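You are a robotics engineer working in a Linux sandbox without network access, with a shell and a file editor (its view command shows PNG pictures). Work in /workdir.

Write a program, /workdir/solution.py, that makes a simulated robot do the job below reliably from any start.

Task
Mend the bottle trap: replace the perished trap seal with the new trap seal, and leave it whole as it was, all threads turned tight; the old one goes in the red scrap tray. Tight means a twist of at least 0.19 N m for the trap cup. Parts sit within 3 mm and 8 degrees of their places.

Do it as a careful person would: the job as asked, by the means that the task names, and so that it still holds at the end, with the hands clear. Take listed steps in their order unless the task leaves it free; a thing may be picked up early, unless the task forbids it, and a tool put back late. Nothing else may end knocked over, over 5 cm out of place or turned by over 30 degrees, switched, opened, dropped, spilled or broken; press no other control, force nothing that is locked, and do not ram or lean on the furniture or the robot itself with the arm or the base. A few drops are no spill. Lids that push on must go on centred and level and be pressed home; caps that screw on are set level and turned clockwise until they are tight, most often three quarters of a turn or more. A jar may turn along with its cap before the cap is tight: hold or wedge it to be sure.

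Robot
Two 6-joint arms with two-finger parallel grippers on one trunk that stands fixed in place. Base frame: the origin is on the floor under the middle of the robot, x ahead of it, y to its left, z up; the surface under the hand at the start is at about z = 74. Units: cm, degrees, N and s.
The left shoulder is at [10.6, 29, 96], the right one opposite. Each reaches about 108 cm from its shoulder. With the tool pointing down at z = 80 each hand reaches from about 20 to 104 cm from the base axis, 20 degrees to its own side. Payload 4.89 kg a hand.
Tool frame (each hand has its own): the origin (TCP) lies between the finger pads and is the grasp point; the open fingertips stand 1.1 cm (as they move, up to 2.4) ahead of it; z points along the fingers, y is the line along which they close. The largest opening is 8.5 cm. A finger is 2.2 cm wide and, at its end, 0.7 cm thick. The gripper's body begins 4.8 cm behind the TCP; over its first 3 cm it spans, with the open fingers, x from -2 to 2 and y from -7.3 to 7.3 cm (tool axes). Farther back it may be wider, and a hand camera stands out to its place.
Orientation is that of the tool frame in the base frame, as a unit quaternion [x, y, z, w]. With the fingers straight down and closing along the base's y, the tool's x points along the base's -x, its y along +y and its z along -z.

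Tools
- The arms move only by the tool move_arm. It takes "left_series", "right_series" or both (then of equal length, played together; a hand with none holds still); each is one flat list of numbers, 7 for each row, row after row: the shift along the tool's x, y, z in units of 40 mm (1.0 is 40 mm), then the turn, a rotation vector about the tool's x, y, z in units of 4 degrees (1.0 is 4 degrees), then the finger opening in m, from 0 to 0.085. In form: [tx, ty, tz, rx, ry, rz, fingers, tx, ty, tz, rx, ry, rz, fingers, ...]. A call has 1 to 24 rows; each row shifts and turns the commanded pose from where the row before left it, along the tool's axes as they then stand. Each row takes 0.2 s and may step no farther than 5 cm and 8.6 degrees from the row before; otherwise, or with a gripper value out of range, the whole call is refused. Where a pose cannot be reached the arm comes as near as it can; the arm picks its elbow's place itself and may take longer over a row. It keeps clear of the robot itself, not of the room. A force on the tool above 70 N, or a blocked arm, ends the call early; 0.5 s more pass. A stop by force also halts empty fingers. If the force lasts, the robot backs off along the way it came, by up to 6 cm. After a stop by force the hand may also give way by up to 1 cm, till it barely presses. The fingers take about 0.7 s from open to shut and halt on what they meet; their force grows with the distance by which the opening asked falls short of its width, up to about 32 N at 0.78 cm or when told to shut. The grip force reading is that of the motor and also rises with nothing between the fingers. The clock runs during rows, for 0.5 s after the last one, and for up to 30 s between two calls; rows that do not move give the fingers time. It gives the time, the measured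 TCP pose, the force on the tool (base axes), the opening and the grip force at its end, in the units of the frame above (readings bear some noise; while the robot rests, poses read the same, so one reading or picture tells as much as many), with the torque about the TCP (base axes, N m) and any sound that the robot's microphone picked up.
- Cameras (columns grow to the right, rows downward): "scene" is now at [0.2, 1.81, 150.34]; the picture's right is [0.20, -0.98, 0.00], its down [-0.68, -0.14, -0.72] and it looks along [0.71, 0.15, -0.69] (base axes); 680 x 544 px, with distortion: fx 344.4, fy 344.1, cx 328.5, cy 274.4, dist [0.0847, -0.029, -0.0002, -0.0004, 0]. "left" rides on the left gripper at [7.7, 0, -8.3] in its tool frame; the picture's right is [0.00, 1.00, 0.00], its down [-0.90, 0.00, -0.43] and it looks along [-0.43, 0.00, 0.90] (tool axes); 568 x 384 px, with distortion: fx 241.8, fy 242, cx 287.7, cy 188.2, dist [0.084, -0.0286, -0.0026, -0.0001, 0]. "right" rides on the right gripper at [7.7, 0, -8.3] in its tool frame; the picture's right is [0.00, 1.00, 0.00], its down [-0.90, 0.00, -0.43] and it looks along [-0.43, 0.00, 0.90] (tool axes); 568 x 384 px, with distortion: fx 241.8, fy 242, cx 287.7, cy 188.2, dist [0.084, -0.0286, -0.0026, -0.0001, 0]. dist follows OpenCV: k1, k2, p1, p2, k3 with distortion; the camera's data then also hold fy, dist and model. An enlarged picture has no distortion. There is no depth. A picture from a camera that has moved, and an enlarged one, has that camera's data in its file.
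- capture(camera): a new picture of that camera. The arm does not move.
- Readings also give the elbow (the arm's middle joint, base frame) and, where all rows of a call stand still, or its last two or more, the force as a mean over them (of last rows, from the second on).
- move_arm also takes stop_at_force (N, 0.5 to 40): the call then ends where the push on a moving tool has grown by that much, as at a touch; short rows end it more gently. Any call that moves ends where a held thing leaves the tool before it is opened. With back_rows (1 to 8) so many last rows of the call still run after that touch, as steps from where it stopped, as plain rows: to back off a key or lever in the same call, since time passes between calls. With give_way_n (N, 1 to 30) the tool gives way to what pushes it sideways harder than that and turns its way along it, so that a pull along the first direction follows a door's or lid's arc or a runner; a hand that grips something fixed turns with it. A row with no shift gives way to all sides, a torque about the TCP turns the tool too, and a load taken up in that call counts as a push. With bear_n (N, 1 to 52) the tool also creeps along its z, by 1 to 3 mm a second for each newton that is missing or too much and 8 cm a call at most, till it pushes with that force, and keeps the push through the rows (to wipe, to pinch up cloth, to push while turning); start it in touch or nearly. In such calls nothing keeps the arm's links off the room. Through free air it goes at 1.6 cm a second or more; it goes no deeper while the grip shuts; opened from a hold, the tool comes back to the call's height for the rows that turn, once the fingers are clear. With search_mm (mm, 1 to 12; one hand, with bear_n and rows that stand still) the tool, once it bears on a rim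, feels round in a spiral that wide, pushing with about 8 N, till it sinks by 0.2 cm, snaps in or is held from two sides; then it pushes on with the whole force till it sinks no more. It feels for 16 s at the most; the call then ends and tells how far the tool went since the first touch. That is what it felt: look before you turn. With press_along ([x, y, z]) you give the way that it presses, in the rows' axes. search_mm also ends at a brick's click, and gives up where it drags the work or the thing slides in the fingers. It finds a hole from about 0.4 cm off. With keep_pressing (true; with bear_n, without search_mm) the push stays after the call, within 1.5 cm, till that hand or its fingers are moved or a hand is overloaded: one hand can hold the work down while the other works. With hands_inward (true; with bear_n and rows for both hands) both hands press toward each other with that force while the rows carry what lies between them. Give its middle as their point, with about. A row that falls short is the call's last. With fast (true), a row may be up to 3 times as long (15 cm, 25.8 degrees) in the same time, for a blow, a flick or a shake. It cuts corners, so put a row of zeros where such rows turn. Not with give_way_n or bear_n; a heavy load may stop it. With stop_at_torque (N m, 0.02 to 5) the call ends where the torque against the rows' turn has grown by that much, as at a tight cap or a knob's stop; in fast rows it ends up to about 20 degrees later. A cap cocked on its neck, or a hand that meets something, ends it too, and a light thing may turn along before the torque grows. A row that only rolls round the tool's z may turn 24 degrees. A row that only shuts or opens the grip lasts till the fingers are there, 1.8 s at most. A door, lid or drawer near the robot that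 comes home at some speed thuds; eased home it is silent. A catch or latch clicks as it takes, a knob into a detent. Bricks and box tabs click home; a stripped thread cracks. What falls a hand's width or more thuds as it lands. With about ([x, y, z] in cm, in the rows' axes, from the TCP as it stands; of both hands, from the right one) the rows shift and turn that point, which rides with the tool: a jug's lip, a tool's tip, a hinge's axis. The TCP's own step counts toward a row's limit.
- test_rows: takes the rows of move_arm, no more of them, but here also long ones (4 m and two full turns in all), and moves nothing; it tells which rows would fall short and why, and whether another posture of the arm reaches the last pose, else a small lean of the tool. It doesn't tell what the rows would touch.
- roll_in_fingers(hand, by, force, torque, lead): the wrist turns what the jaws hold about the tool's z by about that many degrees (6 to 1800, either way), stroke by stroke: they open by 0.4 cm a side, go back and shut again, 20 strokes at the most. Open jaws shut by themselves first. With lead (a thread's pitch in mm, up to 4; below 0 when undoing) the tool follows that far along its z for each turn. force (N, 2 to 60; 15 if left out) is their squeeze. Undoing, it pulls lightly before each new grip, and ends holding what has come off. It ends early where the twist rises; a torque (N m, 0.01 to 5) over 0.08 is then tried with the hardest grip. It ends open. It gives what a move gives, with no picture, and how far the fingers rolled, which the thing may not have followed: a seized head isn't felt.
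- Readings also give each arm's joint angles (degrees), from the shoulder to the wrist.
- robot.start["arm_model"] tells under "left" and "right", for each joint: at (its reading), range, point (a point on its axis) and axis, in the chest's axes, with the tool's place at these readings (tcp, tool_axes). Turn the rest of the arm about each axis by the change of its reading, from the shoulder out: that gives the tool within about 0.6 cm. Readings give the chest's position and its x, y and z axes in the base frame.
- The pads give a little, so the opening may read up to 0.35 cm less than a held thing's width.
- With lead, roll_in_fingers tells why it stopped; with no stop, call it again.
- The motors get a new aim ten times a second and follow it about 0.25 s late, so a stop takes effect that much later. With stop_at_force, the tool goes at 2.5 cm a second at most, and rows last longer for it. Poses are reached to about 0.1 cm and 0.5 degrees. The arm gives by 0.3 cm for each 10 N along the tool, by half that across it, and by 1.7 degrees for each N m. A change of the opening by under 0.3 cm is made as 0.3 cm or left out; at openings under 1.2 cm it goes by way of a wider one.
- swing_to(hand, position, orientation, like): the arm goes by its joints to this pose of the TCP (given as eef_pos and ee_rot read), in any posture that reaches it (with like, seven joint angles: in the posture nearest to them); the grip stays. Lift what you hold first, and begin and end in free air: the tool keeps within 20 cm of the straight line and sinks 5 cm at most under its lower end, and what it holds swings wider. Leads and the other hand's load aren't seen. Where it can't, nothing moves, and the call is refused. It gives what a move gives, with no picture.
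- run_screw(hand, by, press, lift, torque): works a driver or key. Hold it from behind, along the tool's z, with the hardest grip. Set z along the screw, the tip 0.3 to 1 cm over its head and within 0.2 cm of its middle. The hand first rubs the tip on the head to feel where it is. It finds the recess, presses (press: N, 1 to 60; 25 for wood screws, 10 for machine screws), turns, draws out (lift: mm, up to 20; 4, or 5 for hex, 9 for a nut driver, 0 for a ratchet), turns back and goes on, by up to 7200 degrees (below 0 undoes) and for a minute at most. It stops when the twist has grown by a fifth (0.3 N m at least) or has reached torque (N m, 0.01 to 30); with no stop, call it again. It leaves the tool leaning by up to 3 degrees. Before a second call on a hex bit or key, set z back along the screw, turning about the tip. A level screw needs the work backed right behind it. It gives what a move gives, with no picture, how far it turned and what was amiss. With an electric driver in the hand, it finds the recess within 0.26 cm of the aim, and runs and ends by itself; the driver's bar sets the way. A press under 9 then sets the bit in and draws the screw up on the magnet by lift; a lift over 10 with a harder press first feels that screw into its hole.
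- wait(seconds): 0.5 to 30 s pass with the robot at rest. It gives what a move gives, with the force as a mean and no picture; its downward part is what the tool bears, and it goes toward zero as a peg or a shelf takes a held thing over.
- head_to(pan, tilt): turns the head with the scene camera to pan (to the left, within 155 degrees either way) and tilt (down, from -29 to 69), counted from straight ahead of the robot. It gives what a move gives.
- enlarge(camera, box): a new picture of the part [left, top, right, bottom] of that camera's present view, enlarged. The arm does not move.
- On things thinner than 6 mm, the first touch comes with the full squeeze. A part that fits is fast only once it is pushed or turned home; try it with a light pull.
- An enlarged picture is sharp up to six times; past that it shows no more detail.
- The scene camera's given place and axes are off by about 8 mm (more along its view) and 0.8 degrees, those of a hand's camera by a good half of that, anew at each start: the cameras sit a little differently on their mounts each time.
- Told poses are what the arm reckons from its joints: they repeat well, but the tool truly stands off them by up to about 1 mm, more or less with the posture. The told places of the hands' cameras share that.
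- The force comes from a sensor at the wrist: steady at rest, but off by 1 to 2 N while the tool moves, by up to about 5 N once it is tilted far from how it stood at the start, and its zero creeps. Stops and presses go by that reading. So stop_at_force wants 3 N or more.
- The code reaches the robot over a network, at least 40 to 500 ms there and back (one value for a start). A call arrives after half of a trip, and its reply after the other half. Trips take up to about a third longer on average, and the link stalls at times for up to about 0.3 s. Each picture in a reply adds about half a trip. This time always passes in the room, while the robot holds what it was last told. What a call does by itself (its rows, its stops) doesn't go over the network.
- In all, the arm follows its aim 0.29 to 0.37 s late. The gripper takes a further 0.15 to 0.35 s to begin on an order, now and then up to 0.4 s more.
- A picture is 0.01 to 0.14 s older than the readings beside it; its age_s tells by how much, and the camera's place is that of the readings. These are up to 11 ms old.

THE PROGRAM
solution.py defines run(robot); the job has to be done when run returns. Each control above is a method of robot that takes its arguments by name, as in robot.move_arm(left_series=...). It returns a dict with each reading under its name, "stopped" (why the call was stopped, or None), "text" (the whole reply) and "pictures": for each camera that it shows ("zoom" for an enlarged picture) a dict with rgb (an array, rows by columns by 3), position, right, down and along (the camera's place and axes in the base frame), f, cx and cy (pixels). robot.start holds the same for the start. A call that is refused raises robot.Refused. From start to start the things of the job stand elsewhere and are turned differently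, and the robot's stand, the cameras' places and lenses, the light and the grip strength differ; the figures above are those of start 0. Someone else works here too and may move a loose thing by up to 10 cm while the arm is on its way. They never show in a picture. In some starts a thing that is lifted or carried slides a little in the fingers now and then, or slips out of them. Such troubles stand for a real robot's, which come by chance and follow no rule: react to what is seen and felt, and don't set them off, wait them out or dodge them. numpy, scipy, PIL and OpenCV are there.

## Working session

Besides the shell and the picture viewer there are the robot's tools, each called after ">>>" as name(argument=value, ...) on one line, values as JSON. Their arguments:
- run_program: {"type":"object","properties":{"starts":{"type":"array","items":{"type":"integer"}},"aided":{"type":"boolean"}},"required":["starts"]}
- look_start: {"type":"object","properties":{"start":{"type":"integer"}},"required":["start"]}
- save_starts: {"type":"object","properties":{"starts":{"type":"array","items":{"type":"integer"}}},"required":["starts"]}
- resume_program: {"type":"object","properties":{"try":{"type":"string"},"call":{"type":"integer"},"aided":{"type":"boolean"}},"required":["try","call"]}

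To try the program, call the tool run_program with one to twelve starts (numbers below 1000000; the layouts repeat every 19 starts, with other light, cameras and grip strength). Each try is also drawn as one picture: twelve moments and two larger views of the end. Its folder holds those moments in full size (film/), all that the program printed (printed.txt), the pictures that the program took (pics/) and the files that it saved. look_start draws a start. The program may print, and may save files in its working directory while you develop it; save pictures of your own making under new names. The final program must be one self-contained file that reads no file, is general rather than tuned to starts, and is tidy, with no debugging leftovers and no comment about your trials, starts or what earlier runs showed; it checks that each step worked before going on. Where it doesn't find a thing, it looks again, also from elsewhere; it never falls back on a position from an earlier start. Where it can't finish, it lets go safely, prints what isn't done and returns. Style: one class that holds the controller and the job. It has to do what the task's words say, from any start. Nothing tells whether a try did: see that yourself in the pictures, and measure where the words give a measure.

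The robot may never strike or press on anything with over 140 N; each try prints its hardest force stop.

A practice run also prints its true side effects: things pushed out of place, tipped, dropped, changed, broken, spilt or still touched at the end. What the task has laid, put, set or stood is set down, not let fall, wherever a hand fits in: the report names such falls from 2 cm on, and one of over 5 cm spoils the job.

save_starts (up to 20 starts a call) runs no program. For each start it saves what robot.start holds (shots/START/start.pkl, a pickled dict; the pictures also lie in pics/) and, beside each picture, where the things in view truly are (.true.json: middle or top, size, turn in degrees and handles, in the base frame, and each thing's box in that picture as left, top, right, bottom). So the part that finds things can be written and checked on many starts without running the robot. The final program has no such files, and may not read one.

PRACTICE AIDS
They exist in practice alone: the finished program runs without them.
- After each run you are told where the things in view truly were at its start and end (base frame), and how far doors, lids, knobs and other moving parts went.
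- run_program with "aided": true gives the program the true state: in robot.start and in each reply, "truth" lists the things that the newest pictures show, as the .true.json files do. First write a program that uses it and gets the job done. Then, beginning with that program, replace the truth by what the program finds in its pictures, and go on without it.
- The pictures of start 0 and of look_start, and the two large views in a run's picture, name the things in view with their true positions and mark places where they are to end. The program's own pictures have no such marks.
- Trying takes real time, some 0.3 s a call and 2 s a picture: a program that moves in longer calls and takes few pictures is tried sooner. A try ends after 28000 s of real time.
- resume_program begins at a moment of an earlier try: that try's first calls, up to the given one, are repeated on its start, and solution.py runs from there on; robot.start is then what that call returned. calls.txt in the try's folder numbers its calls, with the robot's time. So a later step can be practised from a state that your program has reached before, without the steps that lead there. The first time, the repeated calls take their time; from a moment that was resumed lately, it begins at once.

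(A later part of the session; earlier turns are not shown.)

View /workdir/work/t.png

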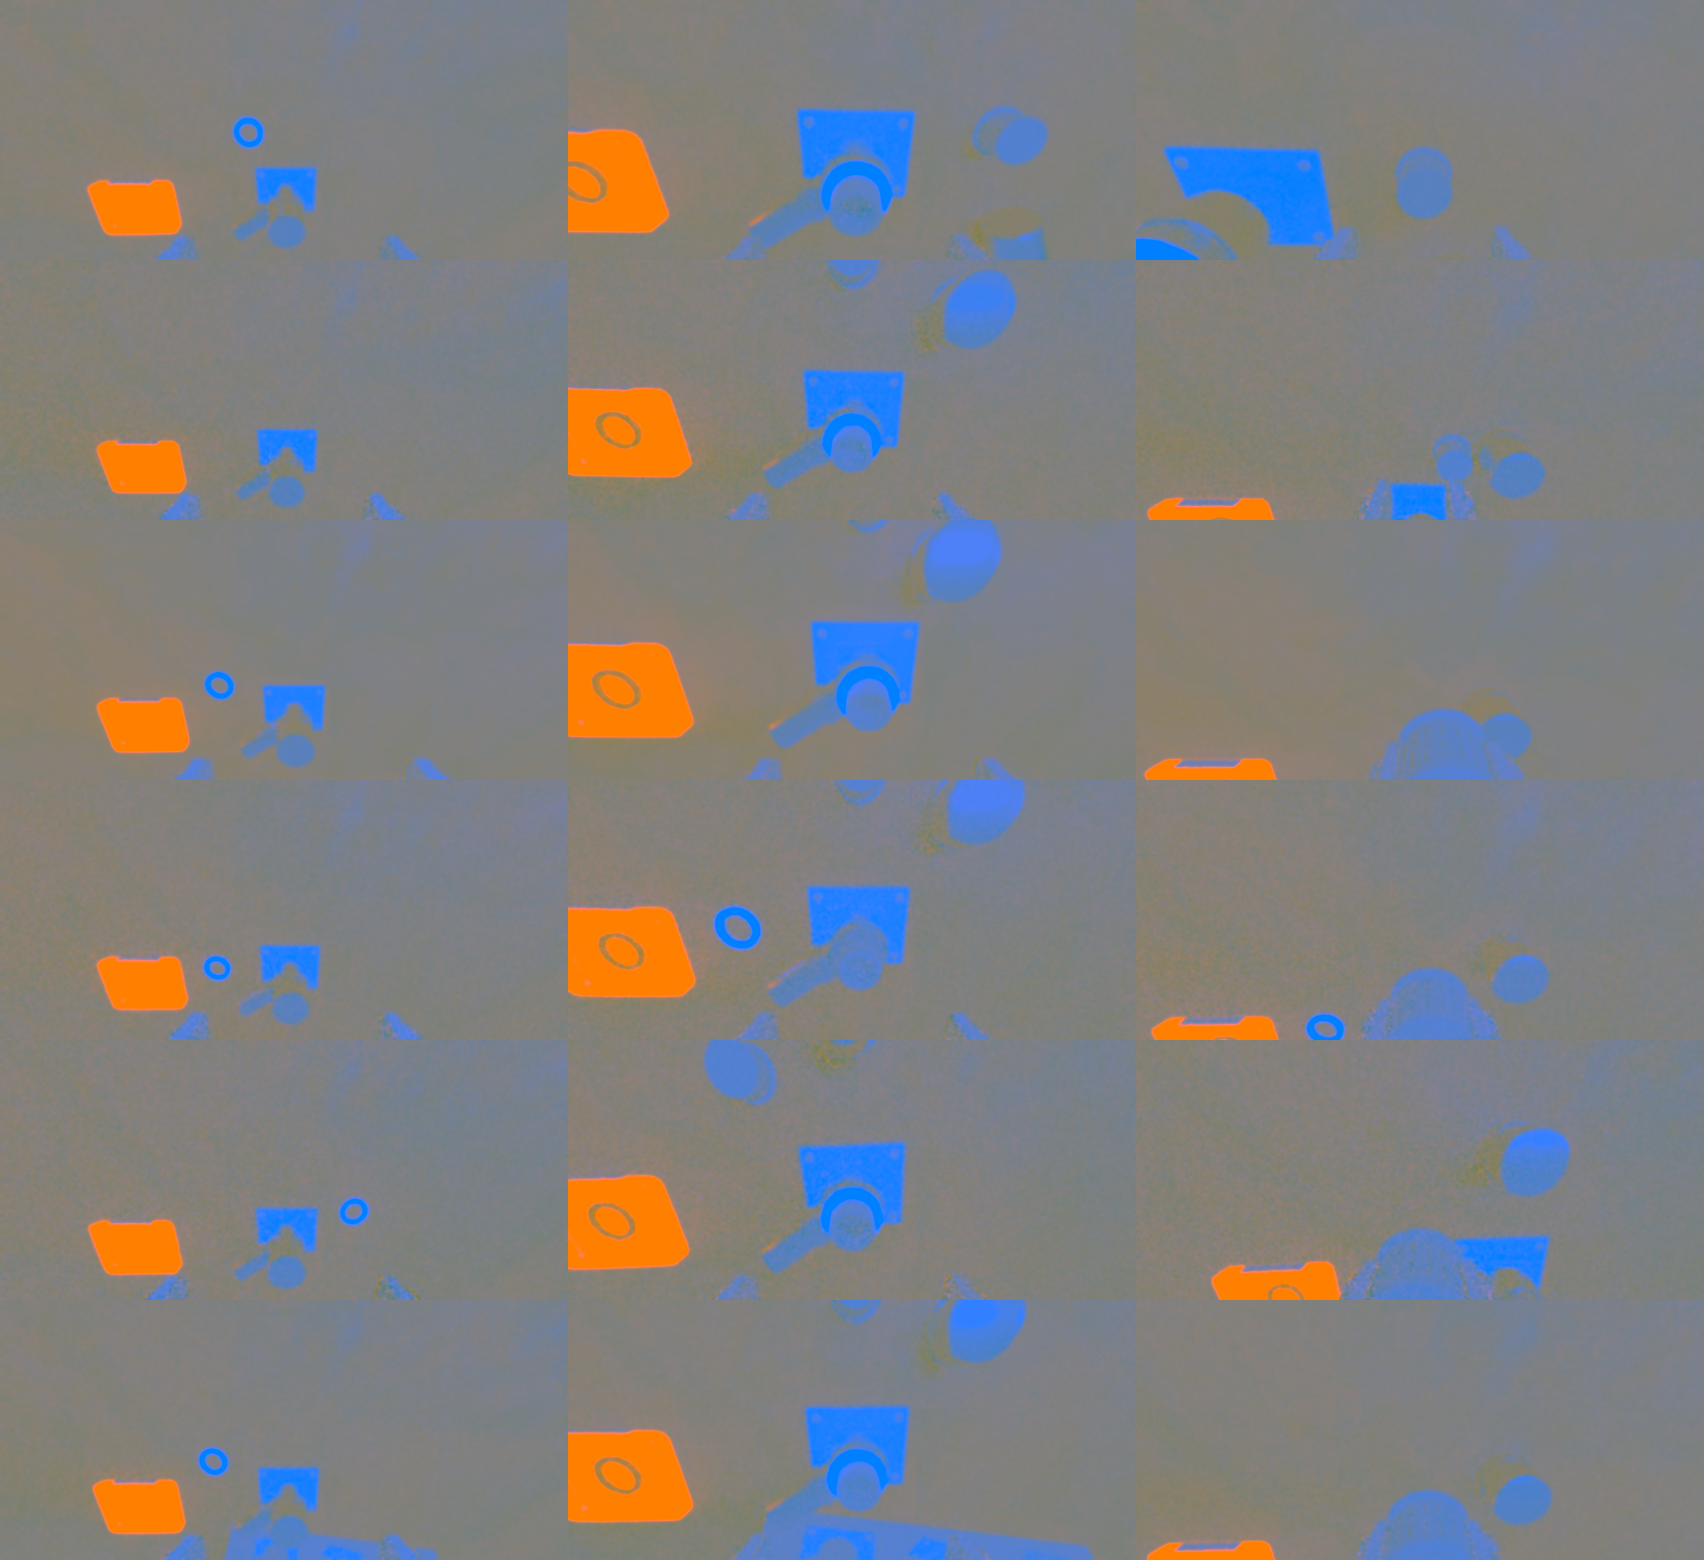

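```bash
cd /workdir; ls; ls work; cat work/p1.py
```

```text
pics
runs
shots
solution.py
start0
work
a1.py
anom.py
b.sh
core.py
e1.py
e10.py
e2.py
e3.py
e4.py
e5.py
e6.py
e7.py
e8.py
e9.py
g1.py
g2.py
lib.py
off.py
ov0.png
ov1.png
ov2.png
ov3.png
overview.py
p1.py
t.png
tile.py
v1.py
v2.py
x1.py
x10.py
x11.py
x2.py
x3.py
x4.py
x5.py
x6.py
x7.py
x8.py
x9.py
import numpy as np, cv2
from scipy.spatial.transform import Rotation


class Mender:
    def __init__(self, robot):
        self.robot = robot
        self.state = robot.start
        self.table = 74.0

    def use(self, hand):
        self.hand, self.yaw = hand, 0.0
        self.pos, self.yaw, self.lean = self.measured()
        self.opening = min(8.5, self.width())

    def reading(self, name):
        return np.array(self.state[f"{self.hand}_{name}"], float)

    def width(self):
        return float(self.reading("width"))

    @staticmethod
    def rotation(yaw, lean=(0.0, 0.0)):
        tilt = Rotation.from_rotvec([lean[1], -lean[0], 0.0], degrees=True)
        return (tilt * Rotation.from_euler("yz", [180.0, yaw], degrees=True)).as_matrix()

    def measured(self):
        axes = Rotation.from_quat(self.reading("ee_rot")).as_matrix()
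        side = np.linalg.norm(axes[:2, 2])
        lean = axes[:2, 2] / max(side, 1e-9) * np.degrees(np.arctan2(side, -axes[2, 2]))
        flat = self.rotation(0.0, lean).T @ axes
        yaw = -np.degrees(np.arctan2(flat[1, 0], flat[0, 0]))
        return self.reading("eef_pos"), self.yaw + (yaw - self.yaw + 180.0) % 360.0 - 180.0, lean

    def play(self, poses, **options):
        for first in range(0, len(poses), 24):
            rows = []
            for pos, yaw, lean, opening in poses[first:first + 24]:
                axes = self.rotation(self.yaw, self.lean)
                turn = Rotation.from_matrix(axes.T @ self.rotation(yaw, lean)).as_rotvec(degrees=True)
                rows += [*(axes.T @ (pos - self.pos) / 4.0), *(turn / 4.0), opening / 100.0]
                self.pos, self.yaw, self.lean, self.opening = np.array(pos, float), yaw, np.array(lean, float), opening
            self.state = self.robot.move_arm(**{f"{self.hand}_series": [round(float(v), 6) for v in rows]}, **options)
            stop = self.state["stopped"]
            seen = self.measured()
            if 'heard' in self.state['text']: print('   HEARD', self.state['t'], [x for x in self.state['text'].split('\n') if 'heard' in x])
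            if stop:
                if 'as much as' not in stop and 'torque grew' not in stop: print('   STOP', self.state['t'], stop[:90], self.width())
                self.pos, self.yaw, self.lean = seen
                if "limit" in stop or "blocked" in stop:
                    raise RuntimeError(stop)
                return stop
            if np.linalg.norm(self.reading("force")) < 2.5 and not options:
                self.pos, self.yaw, self.lean = (a + 0.4 * (b - a) for a, b in zip((self.pos, self.yaw, self.lean), seen))
        return None

    def move(self, pos=None, yaw=None, lean=(0.0, 0.0), step=4.0, turn=8.0, **options):
        pos = self.pos if pos is None else np.array(pos, float)
        yaw = self.yaw if yaw is None else yaw
        lean = np.array(lean, float)
        for _ in range(5):
            angle = np.hypot(yaw - self.yaw, np.linalg.norm(lean - self.lean))
            count = max(1, int(np.ceil(max(np.linalg.norm(pos - self.pos) / step, angle / turn))))
            stop = self.play([(self.pos + k * (pos - self.pos), self.yaw + k * (yaw - self.yaw), self.lean + k * (lean - self.lean), self.opening)
                              for k in np.arange(1, count + 1) / count], **options)
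            if not stop or "left the tool" not in stop:
                break
        return stop

    def roll(self, pos, yaw, turn=20.0, **options):
        count = max(1, int(np.ceil(abs(yaw - self.yaw) / turn)))
        return self.play([(self.pos + k * (pos - self.pos), self.yaw + k * (yaw - self.yaw), self.lean, self.opening)
                          for k in np.arange(1, count + 1) / count], **options)

    def at(self, xy, height):
        return np.array([xy[0], xy[1], self.table + height])

    def fingers(self, opening):
        self.play([(self.pos, self.yaw, self.lean, opening)])
        return self.width()

    def search(self, force=5):
        self.state = self.robot.move_arm(**{f"{self.hand}_series": [0, 0, 0, 0, 0, 0, self.opening / 100]}, bear_n=force, search_mm=6)
        self.pos, self.yaw, self.lean = self.measured()

    def truth(self, name, tag=None):
        for cam in (self.hand, 'scene'):
            for t in self.robot.capture(camera=cam)['truth']:
                if name in t['name'] and 'centre' in t:
                    c = np.array(t['centre'])
                    if tag: print(tag, name, 't', self.state['t'], c, 'tilt', t['tilt'], 'in', np.round(self.rotation(self.yaw, self.lean).T @ (c - self.reading('eef_pos')), 2), 'w', self.width())
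                    return c
        print('NOT SEEN', name)

    def reach(self, hand, pos, lean=(0.0, 0.0)):
        down = self.rotation(0.0, lean)[:, 2]
        wrist = pos - 24.2 * down - np.array(self.state["chest position"]) - self.robot.start["arm_model"][hand]["point"][0]
        tilt = np.radians(np.linalg.norm(lean))
        return np.hypot(np.sqrt(max(wrist[0] ** 2 + wrist[1] ** 2 - 13.3 ** 2, 1.0)) - 10.0 * np.cos(tilt), wrist[2] - 10.0 * np.sin(tilt))

    def run(self):
        T = {t['name']: np.array(t.get('centre') or t.get('top'))[:2] for t in self.robot.start['truth']}
        C = T['trap cup']; tray = T['red scrap tray']
        cost = lambda h: max(self.reach(h, self.at(C, 22)), self.reach(h, self.at(tray, 3)) - 6, self.reach(h, self.at(T.get('new trap seal', C), 6)) - 2)
        hand = min(('left', 'right'), key=cost); other = 'left' if hand == 'right' else 'right'
        print(hand, cost(hand))
        self.use(other); self.move([42, 50 if other == 'left' else -50, 112], 0)
        self.use(hand)
        self.move(self.at(C + [-12, 0], 33), 0); self.truth('new')
        self.move(self.at(C + [-8, 12], 30), 0); self.truth('new')
        for yaw in (90, 0, -90):
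            self.move(self.at(C, 20), yaw); self.truth('cup')
        self.fingers(0); self.move(self.at(C, 15), step=0.4, stop_at_force=3); print('top', self.reading('eef_pos')[2] - 2.43, self.reading('force'))
        self.move(self.at(C, 18)); self.fingers(8.5)
        axis = C + [0.15, -0.15]
        for yaw, i in ((0, 1), (-90, 0)):
            self.move(self.at(axis, 18), yaw); self.move(self.at(axis, 11.6)); self.fingers(0)
            print('centre', self.reading('eef_pos')[i] - C[i], self.reading('force')[i], axis[i] - C[i], self.reading('finger_force'))
            axis[i] = self.reading('eef_pos')[i]; self.fingers(7)
        self.axis = axis
        z = 11.6
        for k in range(9):
            self.roll(self.at(axis, z), -110); self.fingers(0)
            if k == 0:
                tz = []
                for j in range(10): self.roll(self.at(axis, z), self.yaw + 3); tz.append(float(self.reading('torque')[2]))
                print('undo', tz)
            z += 0.18
            self.roll(self.at(axis, z), 110)
            if not self.move(self.at(axis, z + 1.0), step=0.3, stop_at_force=6): break
            self.move(self.at(axis, z)); self.fingers(6.6)
        print('strokes', k + 1)
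        ring = self.truth('new')[:2]
        spots = [C + 14 * np.array([np.cos(a), np.sin(a)]) for a in np.radians([140, 180, 100, 220])]
        spots = [s for s in spots if np.linalg.norm(s - ring) > 10 and np.linalg.norm(s - tray) > 14]
        P, Q = spots[:2]
        self.move(self.at(axis, 21.5), step=1.5); self.truth('cup', 'lifted')
        self.move(self.at(P, 21.5), 0); self.move(self.at(P, 7.5)); self.truth('cup', 'carried')
        self.move(self.at(P, 3), step=0.4, stop_at_force=4); self.fingers(7.5); self.move(self.at(P, 12)); self.truth('cup'); self.move(self.at(P, 19))
        self.move(self.at(axis, 19)); self.truth('sieve'); self.fingers(5.5); self.move(self.at(axis, 12.5)); self.fingers(3.0)
        self.move(self.at(axis, 18), step=1.5); self.truth('sieve', 'lifted')
        self.move(self.at(Q, 18)); self.move(self.at(Q, 5.5)); self.truth('sieve', 'carried')
        self.move(self.at(Q, 2), step=0.4, stop_at_force=4); self.fingers(6); self.move(self.at(Q, 10)); self.truth('sieve'); self.move(self.at(Q, 19))
        # old seal
        self.move(self.at(axis, 19)); self.move(self.at(axis, 16)); self.truth('perished'); self.move(self.at(axis, 11.05), step=3); self.fingers(3.5)
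        self.play([(self.at(axis, h), 0.0, np.zeros(2), 3.5) for h in (15.5, 14.3)]); self.truth('perished', 'rim')
        self.move(self.at(axis, 12.9), step=0.4); self.truth('perished', 'deep')
        self.move(self.at(axis, 16.5)); self.truth('perished', 'up')
        tray = self.truth('scrap tray')[:2]
        out = tray - [6, 42 if hand == 'left' else -42]; out /= np.linalg.norm(out)
        lean = next((a * out for a in (0, 10, 20, 30, 40) if self.reach(hand, self.at(tray, 8), a * out) < 79), 40 * out)
        yaw = np.degrees(np.arctan2(out[1], out[0])) if lean.any() else 0
        mid = axis + (tray - axis) * 0.5
        self.move(self.at(mid, 15), yaw, lean); self.move(self.at(tray, 8), yaw, lean); self.move(self.at(tray, 4.5), yaw, lean); self.truth('perished', 'tray')
        self.move(self.at(tray, 2), yaw, lean, step=0.4, stop_at_force=4); self.fingers(5.6); self.move(self.at(tray, 8), yaw, lean); self.truth('perished', 'left')
        self.move(self.at(mid, 18), 0)
        for k in range(3):
            N = self.truth('new')[:2]
            self.move(self.at(N, 18)); self.fingers(8.5); self.move(self.at(N, 11)); N = self.truth('new')[:2]
            away = N - (C + np.array([0.67, -0.74]) * np.clip((N - C) @ [0.67, -0.74], 0, 11)); away /= np.linalg.norm(away)
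            yaw = (np.degrees(np.arctan2(away[1], away[0])) + 90) % 180 - 90
            if np.linalg.norm(N - C) < 13 and abs(yaw) < 90 and away[0] > 0.5: pass
            side = self.rotation(yaw)[:2, 1]
            G = N + 1.82 * side
            self.move(self.at(G, 11), yaw); self.fingers(3.0); self.move(self.at(G, 5))
            s = self.move(self.at(G, 2.88), step=0.5, stop_at_force=5); c = self.truth('new')
            if not s and np.linalg.norm(c[:2] - N) < 0.6: break
            print('MOVED', N, c, bool(s)); self.move(self.at(G, 18))
        self.fingers(0); self.move(self.at(G, 16.5)); self.truth('new', 'lifted')
        G = axis + 1.85 * self.rotation(0)[:2, 1]
        self.move(self.at(G, 16.5), 0); self.truth('new', 'carried'); self.move(self.at(G, 14.9)); self.search(); print('search', self.reading('eef_pos') - self.at(G, 0))
        self.fingers(2.2); self.move(self.at(G, 16)); self.move(self.at(axis, 16)); self.fingers(3.7)
        self.move(self.at(axis, 11.3), step=0.5, stop_at_force=12); print('press', self.reading('eef_pos')[2]); self.move(self.at(axis, 16)); self.fingers(8.5); self.truth('new', 'seated'); self.move(self.at(axis, 19))
        for name, grip, high, opening, expect in (('sieve', 2.9, 18, 6.5, 12.45), ('cup', 4.2, 21.5, 8.5, 12.6)):
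            S = self.truth(name)[:2]
            self.move(self.at(S, 19)); self.fingers(opening); self.move(self.at(S, grip + 8)); S2 = self.truth(name)[:2]
            if np.linalg.norm(S - S2) > 0.3: print('MOVED', name, S, S2)
            S = S2; self.move(self.at(S, grip + 8)); self.move(self.at(S, grip), step=0.5, stop_at_force=5); self.fingers(3.0 if name == 'sieve' else 0)
            self.move(self.at(S, high)); self.truth(name, 'lifted'); self.move(self.at(axis, high), 0 if name == 'sieve' else 110); self.truth(name, 'carried')
            self.move(self.at(axis, expect - 1), step=0.4, stop_at_force=4); print('stop at', self.reading('eef_pos')[2] - 74 - expect)
            if self.reading('eef_pos')[2] - 74 > expect + 0.3: self.search(); print('searched', self.reading('eef_pos')[2] - 74 - expect)
            self.truth(name, 'on')
            self.fingers(6.6)
            if name == 'sieve': self.move(self.at(axis, 19)); self.truth('sieve')
        z = 12.6
        for k in range(9):
            self.roll(self.at(axis, z), 110); self.fingers(0); z -= 0.18
            s = self.roll(self.at(axis, z), -110, turn=7, stop_at_torque=0.08)
            if s: break
            self.fingers(6.6)
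        print('strokes', k + 1, self.yaw, self.reading('torque')[2])
        tz = []
        for j in range(30):
            self.roll(self.pos, self.yaw - 3); tz.append(float(self.reading('torque')[2]))
            if tz[-1] > 0.29 and not PROBE: break
        print('tight', tz); self.truth('cup', 'end')
        self.fingers(7.5); self.move(self.at(axis, 24))

PROBE = False
def run(robot):
    Mender(robot).run()
_run = run
def run(robot):
    import io, contextlib, traceback
    buf = io.StringIO()
    try:
        with contextlib.redirect_stdout(buf): _run(robot)
    except Exception as e:
        buf.write('EXC %r\n' % e)
    open('log.txt', 'w').write(buf.getvalue())
```

```bash
cd /workdir; cat work/off.py; cat work/v2.py; cat work/tile.py; ls runs | tail -30; nproc
```

```text
import json, glob, os, numpy as np, cv2
from PIL import Image
def load(path):
    p = json.load(open(path.replace('.png','.json')))
    p = {k:(np.array(v) if isinstance(v,list) else v) for k,v in p.items()}
    p['rgb'] = np.array(Image.open(path).convert('RGB'))
    return p
def ray(p, uv):
    x=(uv[0]-p['cx'])/p['f']; y=(uv[1]-p['cy'])/p.get('fy',p['f'])
    if 'dist' in p:
        x,y = cv2.undistortPoints(np.array([[[x,y]]]), np.eye(3), p['dist'])[0,0]
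    d = p['right']*x+p['down']*y+p['along']; return d/np.linalg.norm(d)
def onz(p, uv, z):
    d = ray(p,uv); return p['position']+d*(z-p['position'][2])/d[2]
def proj(p,P):
    d=np.array(P,float)-p['position']; z=d@p['along']; x=d@p['right']/z; y=d@p['down']/z
    if 'dist' in p:
        k=p['dist']; r2=x*x+y*y; m=1+k[0]*r2+k[1]*r2*r2
        x,y=x*m+2*k[2]*x*y+k[3]*(r2+2*x*x), y*m+k[2]*(r2+2*y*y)+2*k[3]*x*y
    return np.stack([p['cx']+p['f']*x,p['cy']+p.get('fy',p['f'])*y],-1)
def top(p, c, z, half=12, s=20):
    g=(np.arange(int(2*half*s))+0.5)/s-half
    X,Y=np.meshgrid(-g,-g,indexing='ij')
    uv=proj(p,np.stack([c[0]+X,c[1]+Y,np.full_like(X,z)],-1)).astype(np.float32)
    return cv2.remap(p['rgb'],uv[...,0],uv[...,1],cv2.INTER_LINEAR)
from off import *
def feats(rgb):
    L = np.log(cv2.GaussianBlur(rgb.astype(np.float32), (0,0), 1.0)+6)
    return np.dstack([(L[...,0]+L[...,1])/2-L[...,2], L[...,0]-L[...,1], L.mean(2)])
rows=[]
for d in ['041_start6','042_start12','042_start15','042_start3','042_start8','042_start10']:
    fs = sorted(glob.glob(f'../runs/{d}/pics/*_left.png')+glob.glob(f'../runs/{d}/pics/*_right.png'))
    fs = [fs[2], fs[-12], fs[-10]]
    row=[]
    for f in fs:
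        p=load(f); F=feats(p['rgb']); ref=np.median(F[:215].reshape(-1,3),0); D=F-ref
        print(d, ref.round(2))
        vis=np.dstack([128+D[...,1]*500, 128+0*D[...,2], 128-D[...,0]*400]).clip(0,255).astype(np.uint8)
        row += [vis]
    rows.append(np.hstack(row)[:260])
Image.fromarray(np.vstack(rows)).save('t.png')
import sys, numpy as np
from PIL import Image
out=sys.argv[1]; cols=int(sys.argv[2]); fs=sys.argv[3:]
ims=[Image.open(f).convert('RGB') for f in fs]
W=max(i.width for i in ims); H=max(i.height for i in ims)
rows=(len(ims)+cols-1)//cols
T=Image.new('RGB',(W*cols,H*rows))
for k,i in enumerate(ims): T.paste(i,((k%cols)*W,(k//cols)*H))
if T.width>1800: T=T.resize((1800,int(T.height*1800/T.width)),Image.LANCZOS)
T.save(out)
025_start5
026_start5
027_start2
028_start5
029_start5
030_start5
031_start5
032_start5
033_start2
034_start5
035_start2
036_start2
037_start2
038_start2
039_start2
040_start2
041_start2
041_start6
042_start0
042_start1
042_start10
042_start11
042_start12
042_start14
042_start15
042_start17
042_start3
042_start4
042_start8
042_start9
2
```

```bash
cd /workdir/work; python tile.py t.png 3 ../shots/{0,4,9,12,17,6}/pics/000_scene.png; ls ../runs/042_start0/pics | head -60; cat ../runs/042_start0/log.txt
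```

```text
000_left.json
000_left.png
000_right.json
000_right.png
000_scene.json
000_scene.png
004_left.json
004_left.png
006_left.json
006_left.png
009_left.json
009_left.png
011_left.json
011_left.png
014_left.json
014_left.png
080_left.json
080_left.png
082_left.json
082_left.png
086_left.json
086_left.png
091_left.json
091_left.png
094_left.json
094_left.png
100_left.json
100_left.png
103_left.json
103_left.png
108_left.json
108_left.png
112_left.json
112_left.png
117_left.json
117_left.png
119_left.json
119_left.png
121_left.json
121_left.png
122_left.json
122_left.png
127_left.json
127_left.png
131_left.json
131_left.png
133_left.json
133_left.png
138_left.json
138_left.png
144_left.json
144_left.png
146_left.json
146_left.png
150_left.json
150_left.png
156_left.json
156_left.png
159_left.json
159_left.png
left 73.21220656921636
top 88.02 [ 0.3 -0.1  0.6]
centre -0.030000000000001137 5.1 -0.14999999999999858 31.8
centre 0.010000000000005116 -3.0 0.15000000000000568 32.3
undo [-0.22, -0.1, -0.31, -0.33, -0.34, -0.28, -0.25, -0.21, -0.17, -0.13]
strokes 5
lifted cup t 113.0 [78.6 19.6 94.8] tilt 3 in [0.14 0.03 0.75] w 5.33
carried cup t 118.4 [67.6 28.9 80.7] tilt 3 in [ 0.22 -0.02  0.78] w 5.33
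lifted sieve t 133.8 [78.5 20.  91. ] tilt 1 in [ 0.03 -0.02  0.97] w 3.89
carried sieve t 137.2 [64.5 20.  78.6] tilt 1 in [0.   0.06 0.96] w 3.89
   STOP 150.6 stopped in row 2 (left hand): the held thing left the tool; the commanded pose is now the  3.6
rim perished t 150.6 [78.5 20.  86.2] tilt 0 in [0.06 0.01 2.27] w 3.6
deep perished t 152.4 [78.5 20.  86.2] tilt 0 in [0.06 0.03 0.72] w 3.6
up perished t 153.6 [78.5 20.  89.8] tilt 0 in [-0.01  0.03  0.74] w 3.6
tray perished t 158.6 [81.6 -7.1 77.8] tilt 10 in [-0.04  0.    0.73] w 3.6
left perished t 163.4 [81.7 -7.2 74.8] tilt 0 in [ 0.98 -0.04  7.17] w 5.64
MOVED [79.  31.2] [74.8 40.3 74.4] False
lifted new t 198.3 [74.8 40.3 88.1] tilt 0 in [-0.01 -1.8   2.38] w 1.03
carried new t 201.3 [78.6 20.  88. ] tilt 1 in [ 0.02 -1.85  2.46] w 1.03
search [ 1.000e-02 -1.300e-01  1.424e+01]
press 85.87
seated new t 219.2 [78.5 20.  83.2] tilt 0 in [0.   0.04 6.71] w 8.47
lifted sieve t 233.4 [64.5 20.  91.1] tilt 0 in [-0.04 -0.02  0.9 ] w 3.89
carried sieve t 235.3 [78.5 20.  91. ] tilt 0 in [-0.    0.04  0.98] w 3.89
stop at 0.05000000000000071
on sieve t 239.5 [78.6 20.  85.6] tilt 0 in [-0.05  0.02  0.9 ] w 3.89
lifted cup t 256.6 [67.7 28.9 94.6] tilt 0 in [0.05 0.01 0.91] w 5.28
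carried cup t 260.4 [78.6 19.9 94.5] tilt 0 in [ 0.09 -0.02  0.98] w 5.28
stop at -0.05999999999999339
on cup t 266.1 [78.5 20.  85.7] tilt 0 in [0.01 0.01 0.84] w 5.28
strokes 5 -73.4190680551397 -0.15
tight [0.21, 0.26, 0.3]
end cup t 353.1 [78.5 20.  84.8] tilt 0 in [-0.02 -0.01  0.9 ] w 5.33
```

View /workdir/work/t.png

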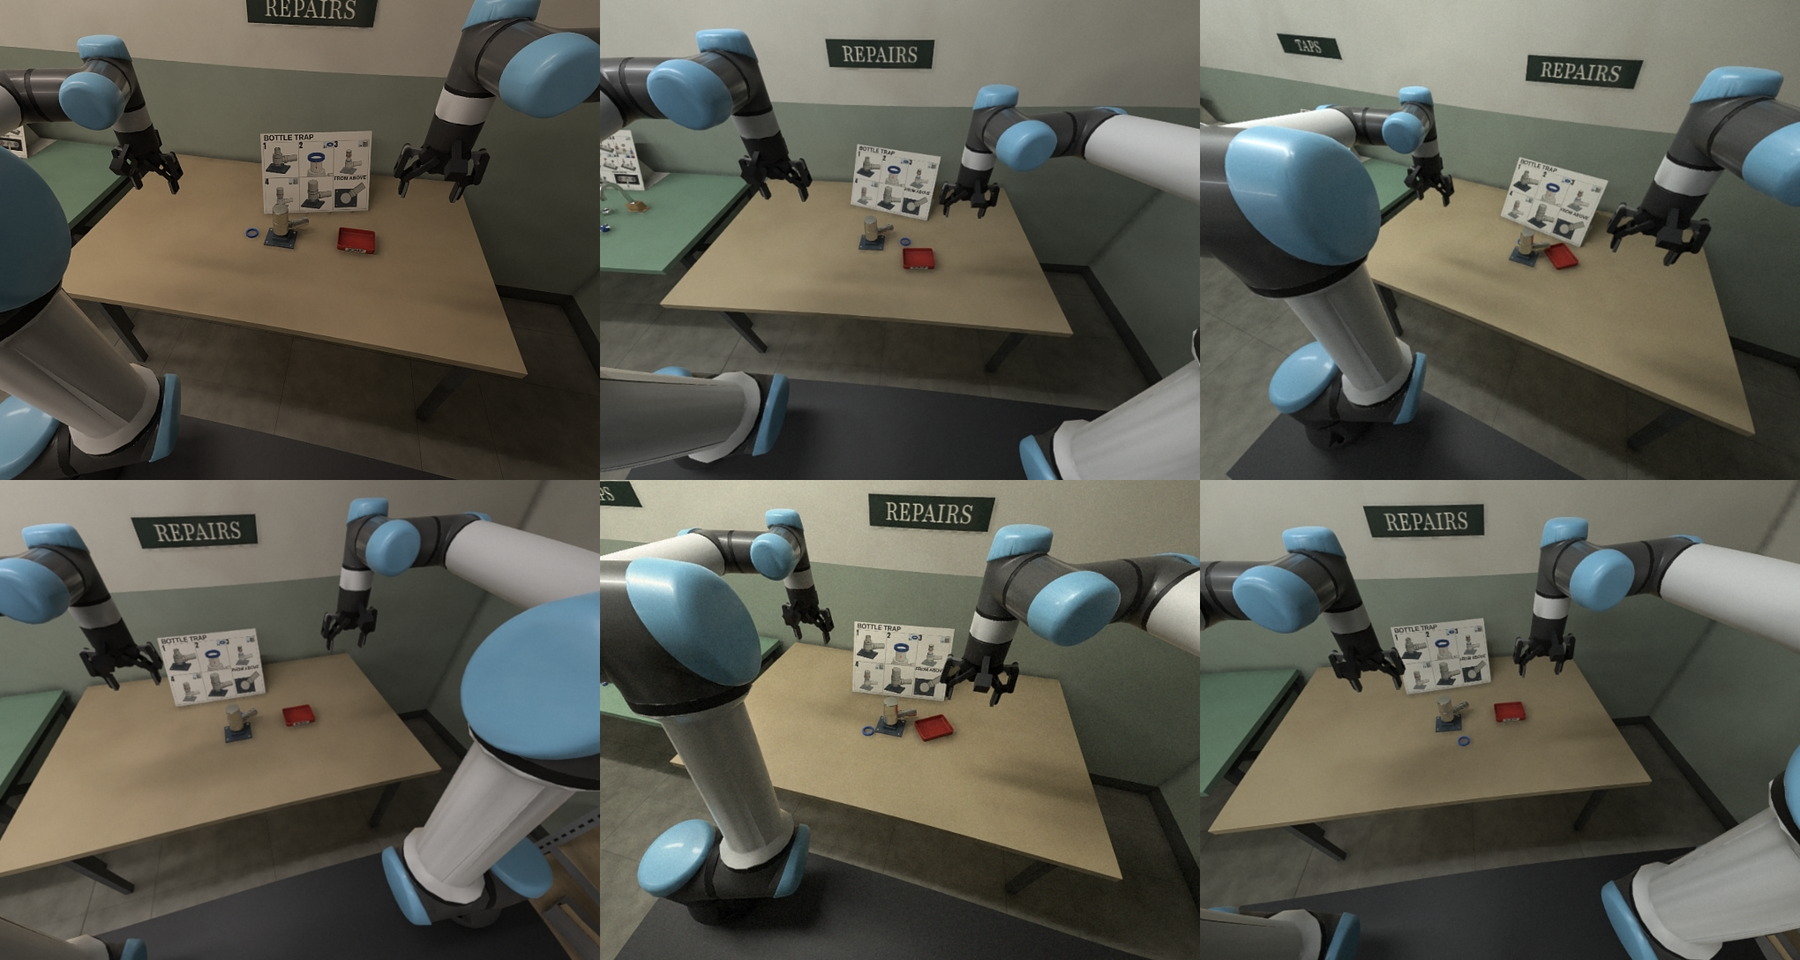

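```bash
cd /workdir/work; python tile.py t.png 4 $(ls ../runs/042_start9/pics/*_left.png ../runs/042_start9/pics/*_right.png | sort | tail -n +3 | head -28); cat ../runs/042_start9/log.txt | head -40; cat ../shots/9/pics/000_scene.true.json
```

```text
left 69.38029635547419
top 87.92999999999999 [-0.8 -0.3  1.2]
centre -0.05999999999999872 3.4 -0.14999999999999858 27.2
centre 0.030000000000001137 -3.0 0.15000000000000568 27.7
undo [-0.26, -0.18, -0.34, -0.36, -0.36, -0.33, -0.27, -0.22, -0.19, -0.12]
strokes 5
lifted cup t 113.2 [78.6 19.8 94.5] tilt 2 in [ 0.06 -0.01  0.91] w 5.36
carried cup t 118.6 [67.6 29.  80.5] tilt 3 in [0.16 0.07 0.91] w 5.36
lifted sieve t 132.9 [78.5 20.  91. ] tilt 1 in [0.08 0.08 1.02] w 3.88
carried sieve t 136.5 [64.5 20.  78.5] tilt 0 in [0.   0.08 0.98] w 3.88
   STOP 150.2 stopped in row 2 (left hand): the held thing left the tool; the commanded pose is now the  3.6
rim perished t 150.2 [78.6 20.  86.3] tilt 1 in [-0.03  0.01  2.21] w 3.6
deep perished t 152.2 [78.5 20.  86.2] tilt 0 in [ 0.04 -0.01  0.79] w 3.64
up perished t 153.4 [78.6 20.  89.8] tilt 0 in [-0.04  0.09  0.73] w 3.6
tray perished t 157.4 [84.2  5.7 77.8] tilt 0 in [0.01 0.03 0.79] w 3.6
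left perished t 162.4 [84.2  5.2 74.8] tilt 0 in [ 0.08 -0.68  7.28] w 5.6
MOVED [87.3 23.6] [87.3 23.6 74.4] True
MOVED [87.3 23.6] [87.3 23.6 74.4] True
MOVED [87.3 23.6] [87.3 23.6 74.4] True
lifted new t 206.5 [87.3 23.6 74.4] tilt 0 in [-0.04 -1.82 16.1 ] w 0.0
carried new t 208.7 [87.3 23.6 74.4] tilt 0 in [-8.67  1.8  16.06] w 0.0
search [-0.18  0.36 13.52]
press 85.34
seated new t 226.8 [87.3 23.6 74.4] tilt 0 in [-8.81  3.57 15.66] w 8.53
lifted sieve t 242.2 [69.8 18.8 75.9] tilt 0 in [-5.34 -1.25 16.13] w 3.04
carried sieve t 244.9 [69.8 18.8 75.9] tilt 0 in [ 8.72 -1.14 16.22] w 3.04
stop at 1.4100000000000001
searched 1.4599999999999973
on sieve t 265.9 [69.8 18.8 75.9] tilt 0 in [ 8.75 -1.33 11.96] w 2.96
   STOP 283.5 stopped in row 4 (left hand): the held thing left the tool; the commanded pose is now the  0.0
lifted cup t 284.7 [67.7 28.9 77.3] tilt 0 in [-0.05 -0.12 18.15] w 0.0
carried cup t 288.5 [67.7 28.9 77.3] tilt 0 in [-12.06   7.13  18.16] w 0.0
stop at 0.8200000000000021
searched 0.7499999999999947
on cup t 311.3 [67.7 28.9 77.3] tilt 0 in [-12.03   7.11  10.13] w 0.0
strokes 1 108.23177366571201 -0.89
tight [0.51]
end cup t 318.5 [67.7 28.9 77.3] tilt 0 in [-11.75   7.82   9.25] w 3.12
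{"time_s": 0.0, "things": [{"name": "trap cup", "centre": [78.5, 20.0, 84.7], "size": [5.7, 5.7, 6.6], "yaw": -90.0, "tilt": 0, "foot_top_z": [81.4, 88.0], "box": [361, 258, 379, 282]}, {"name": "red scrap tray", "top": [84.2, 5.7, 74.4], "size": [12.4, 9.4], "yaw": 41.0}]}
```

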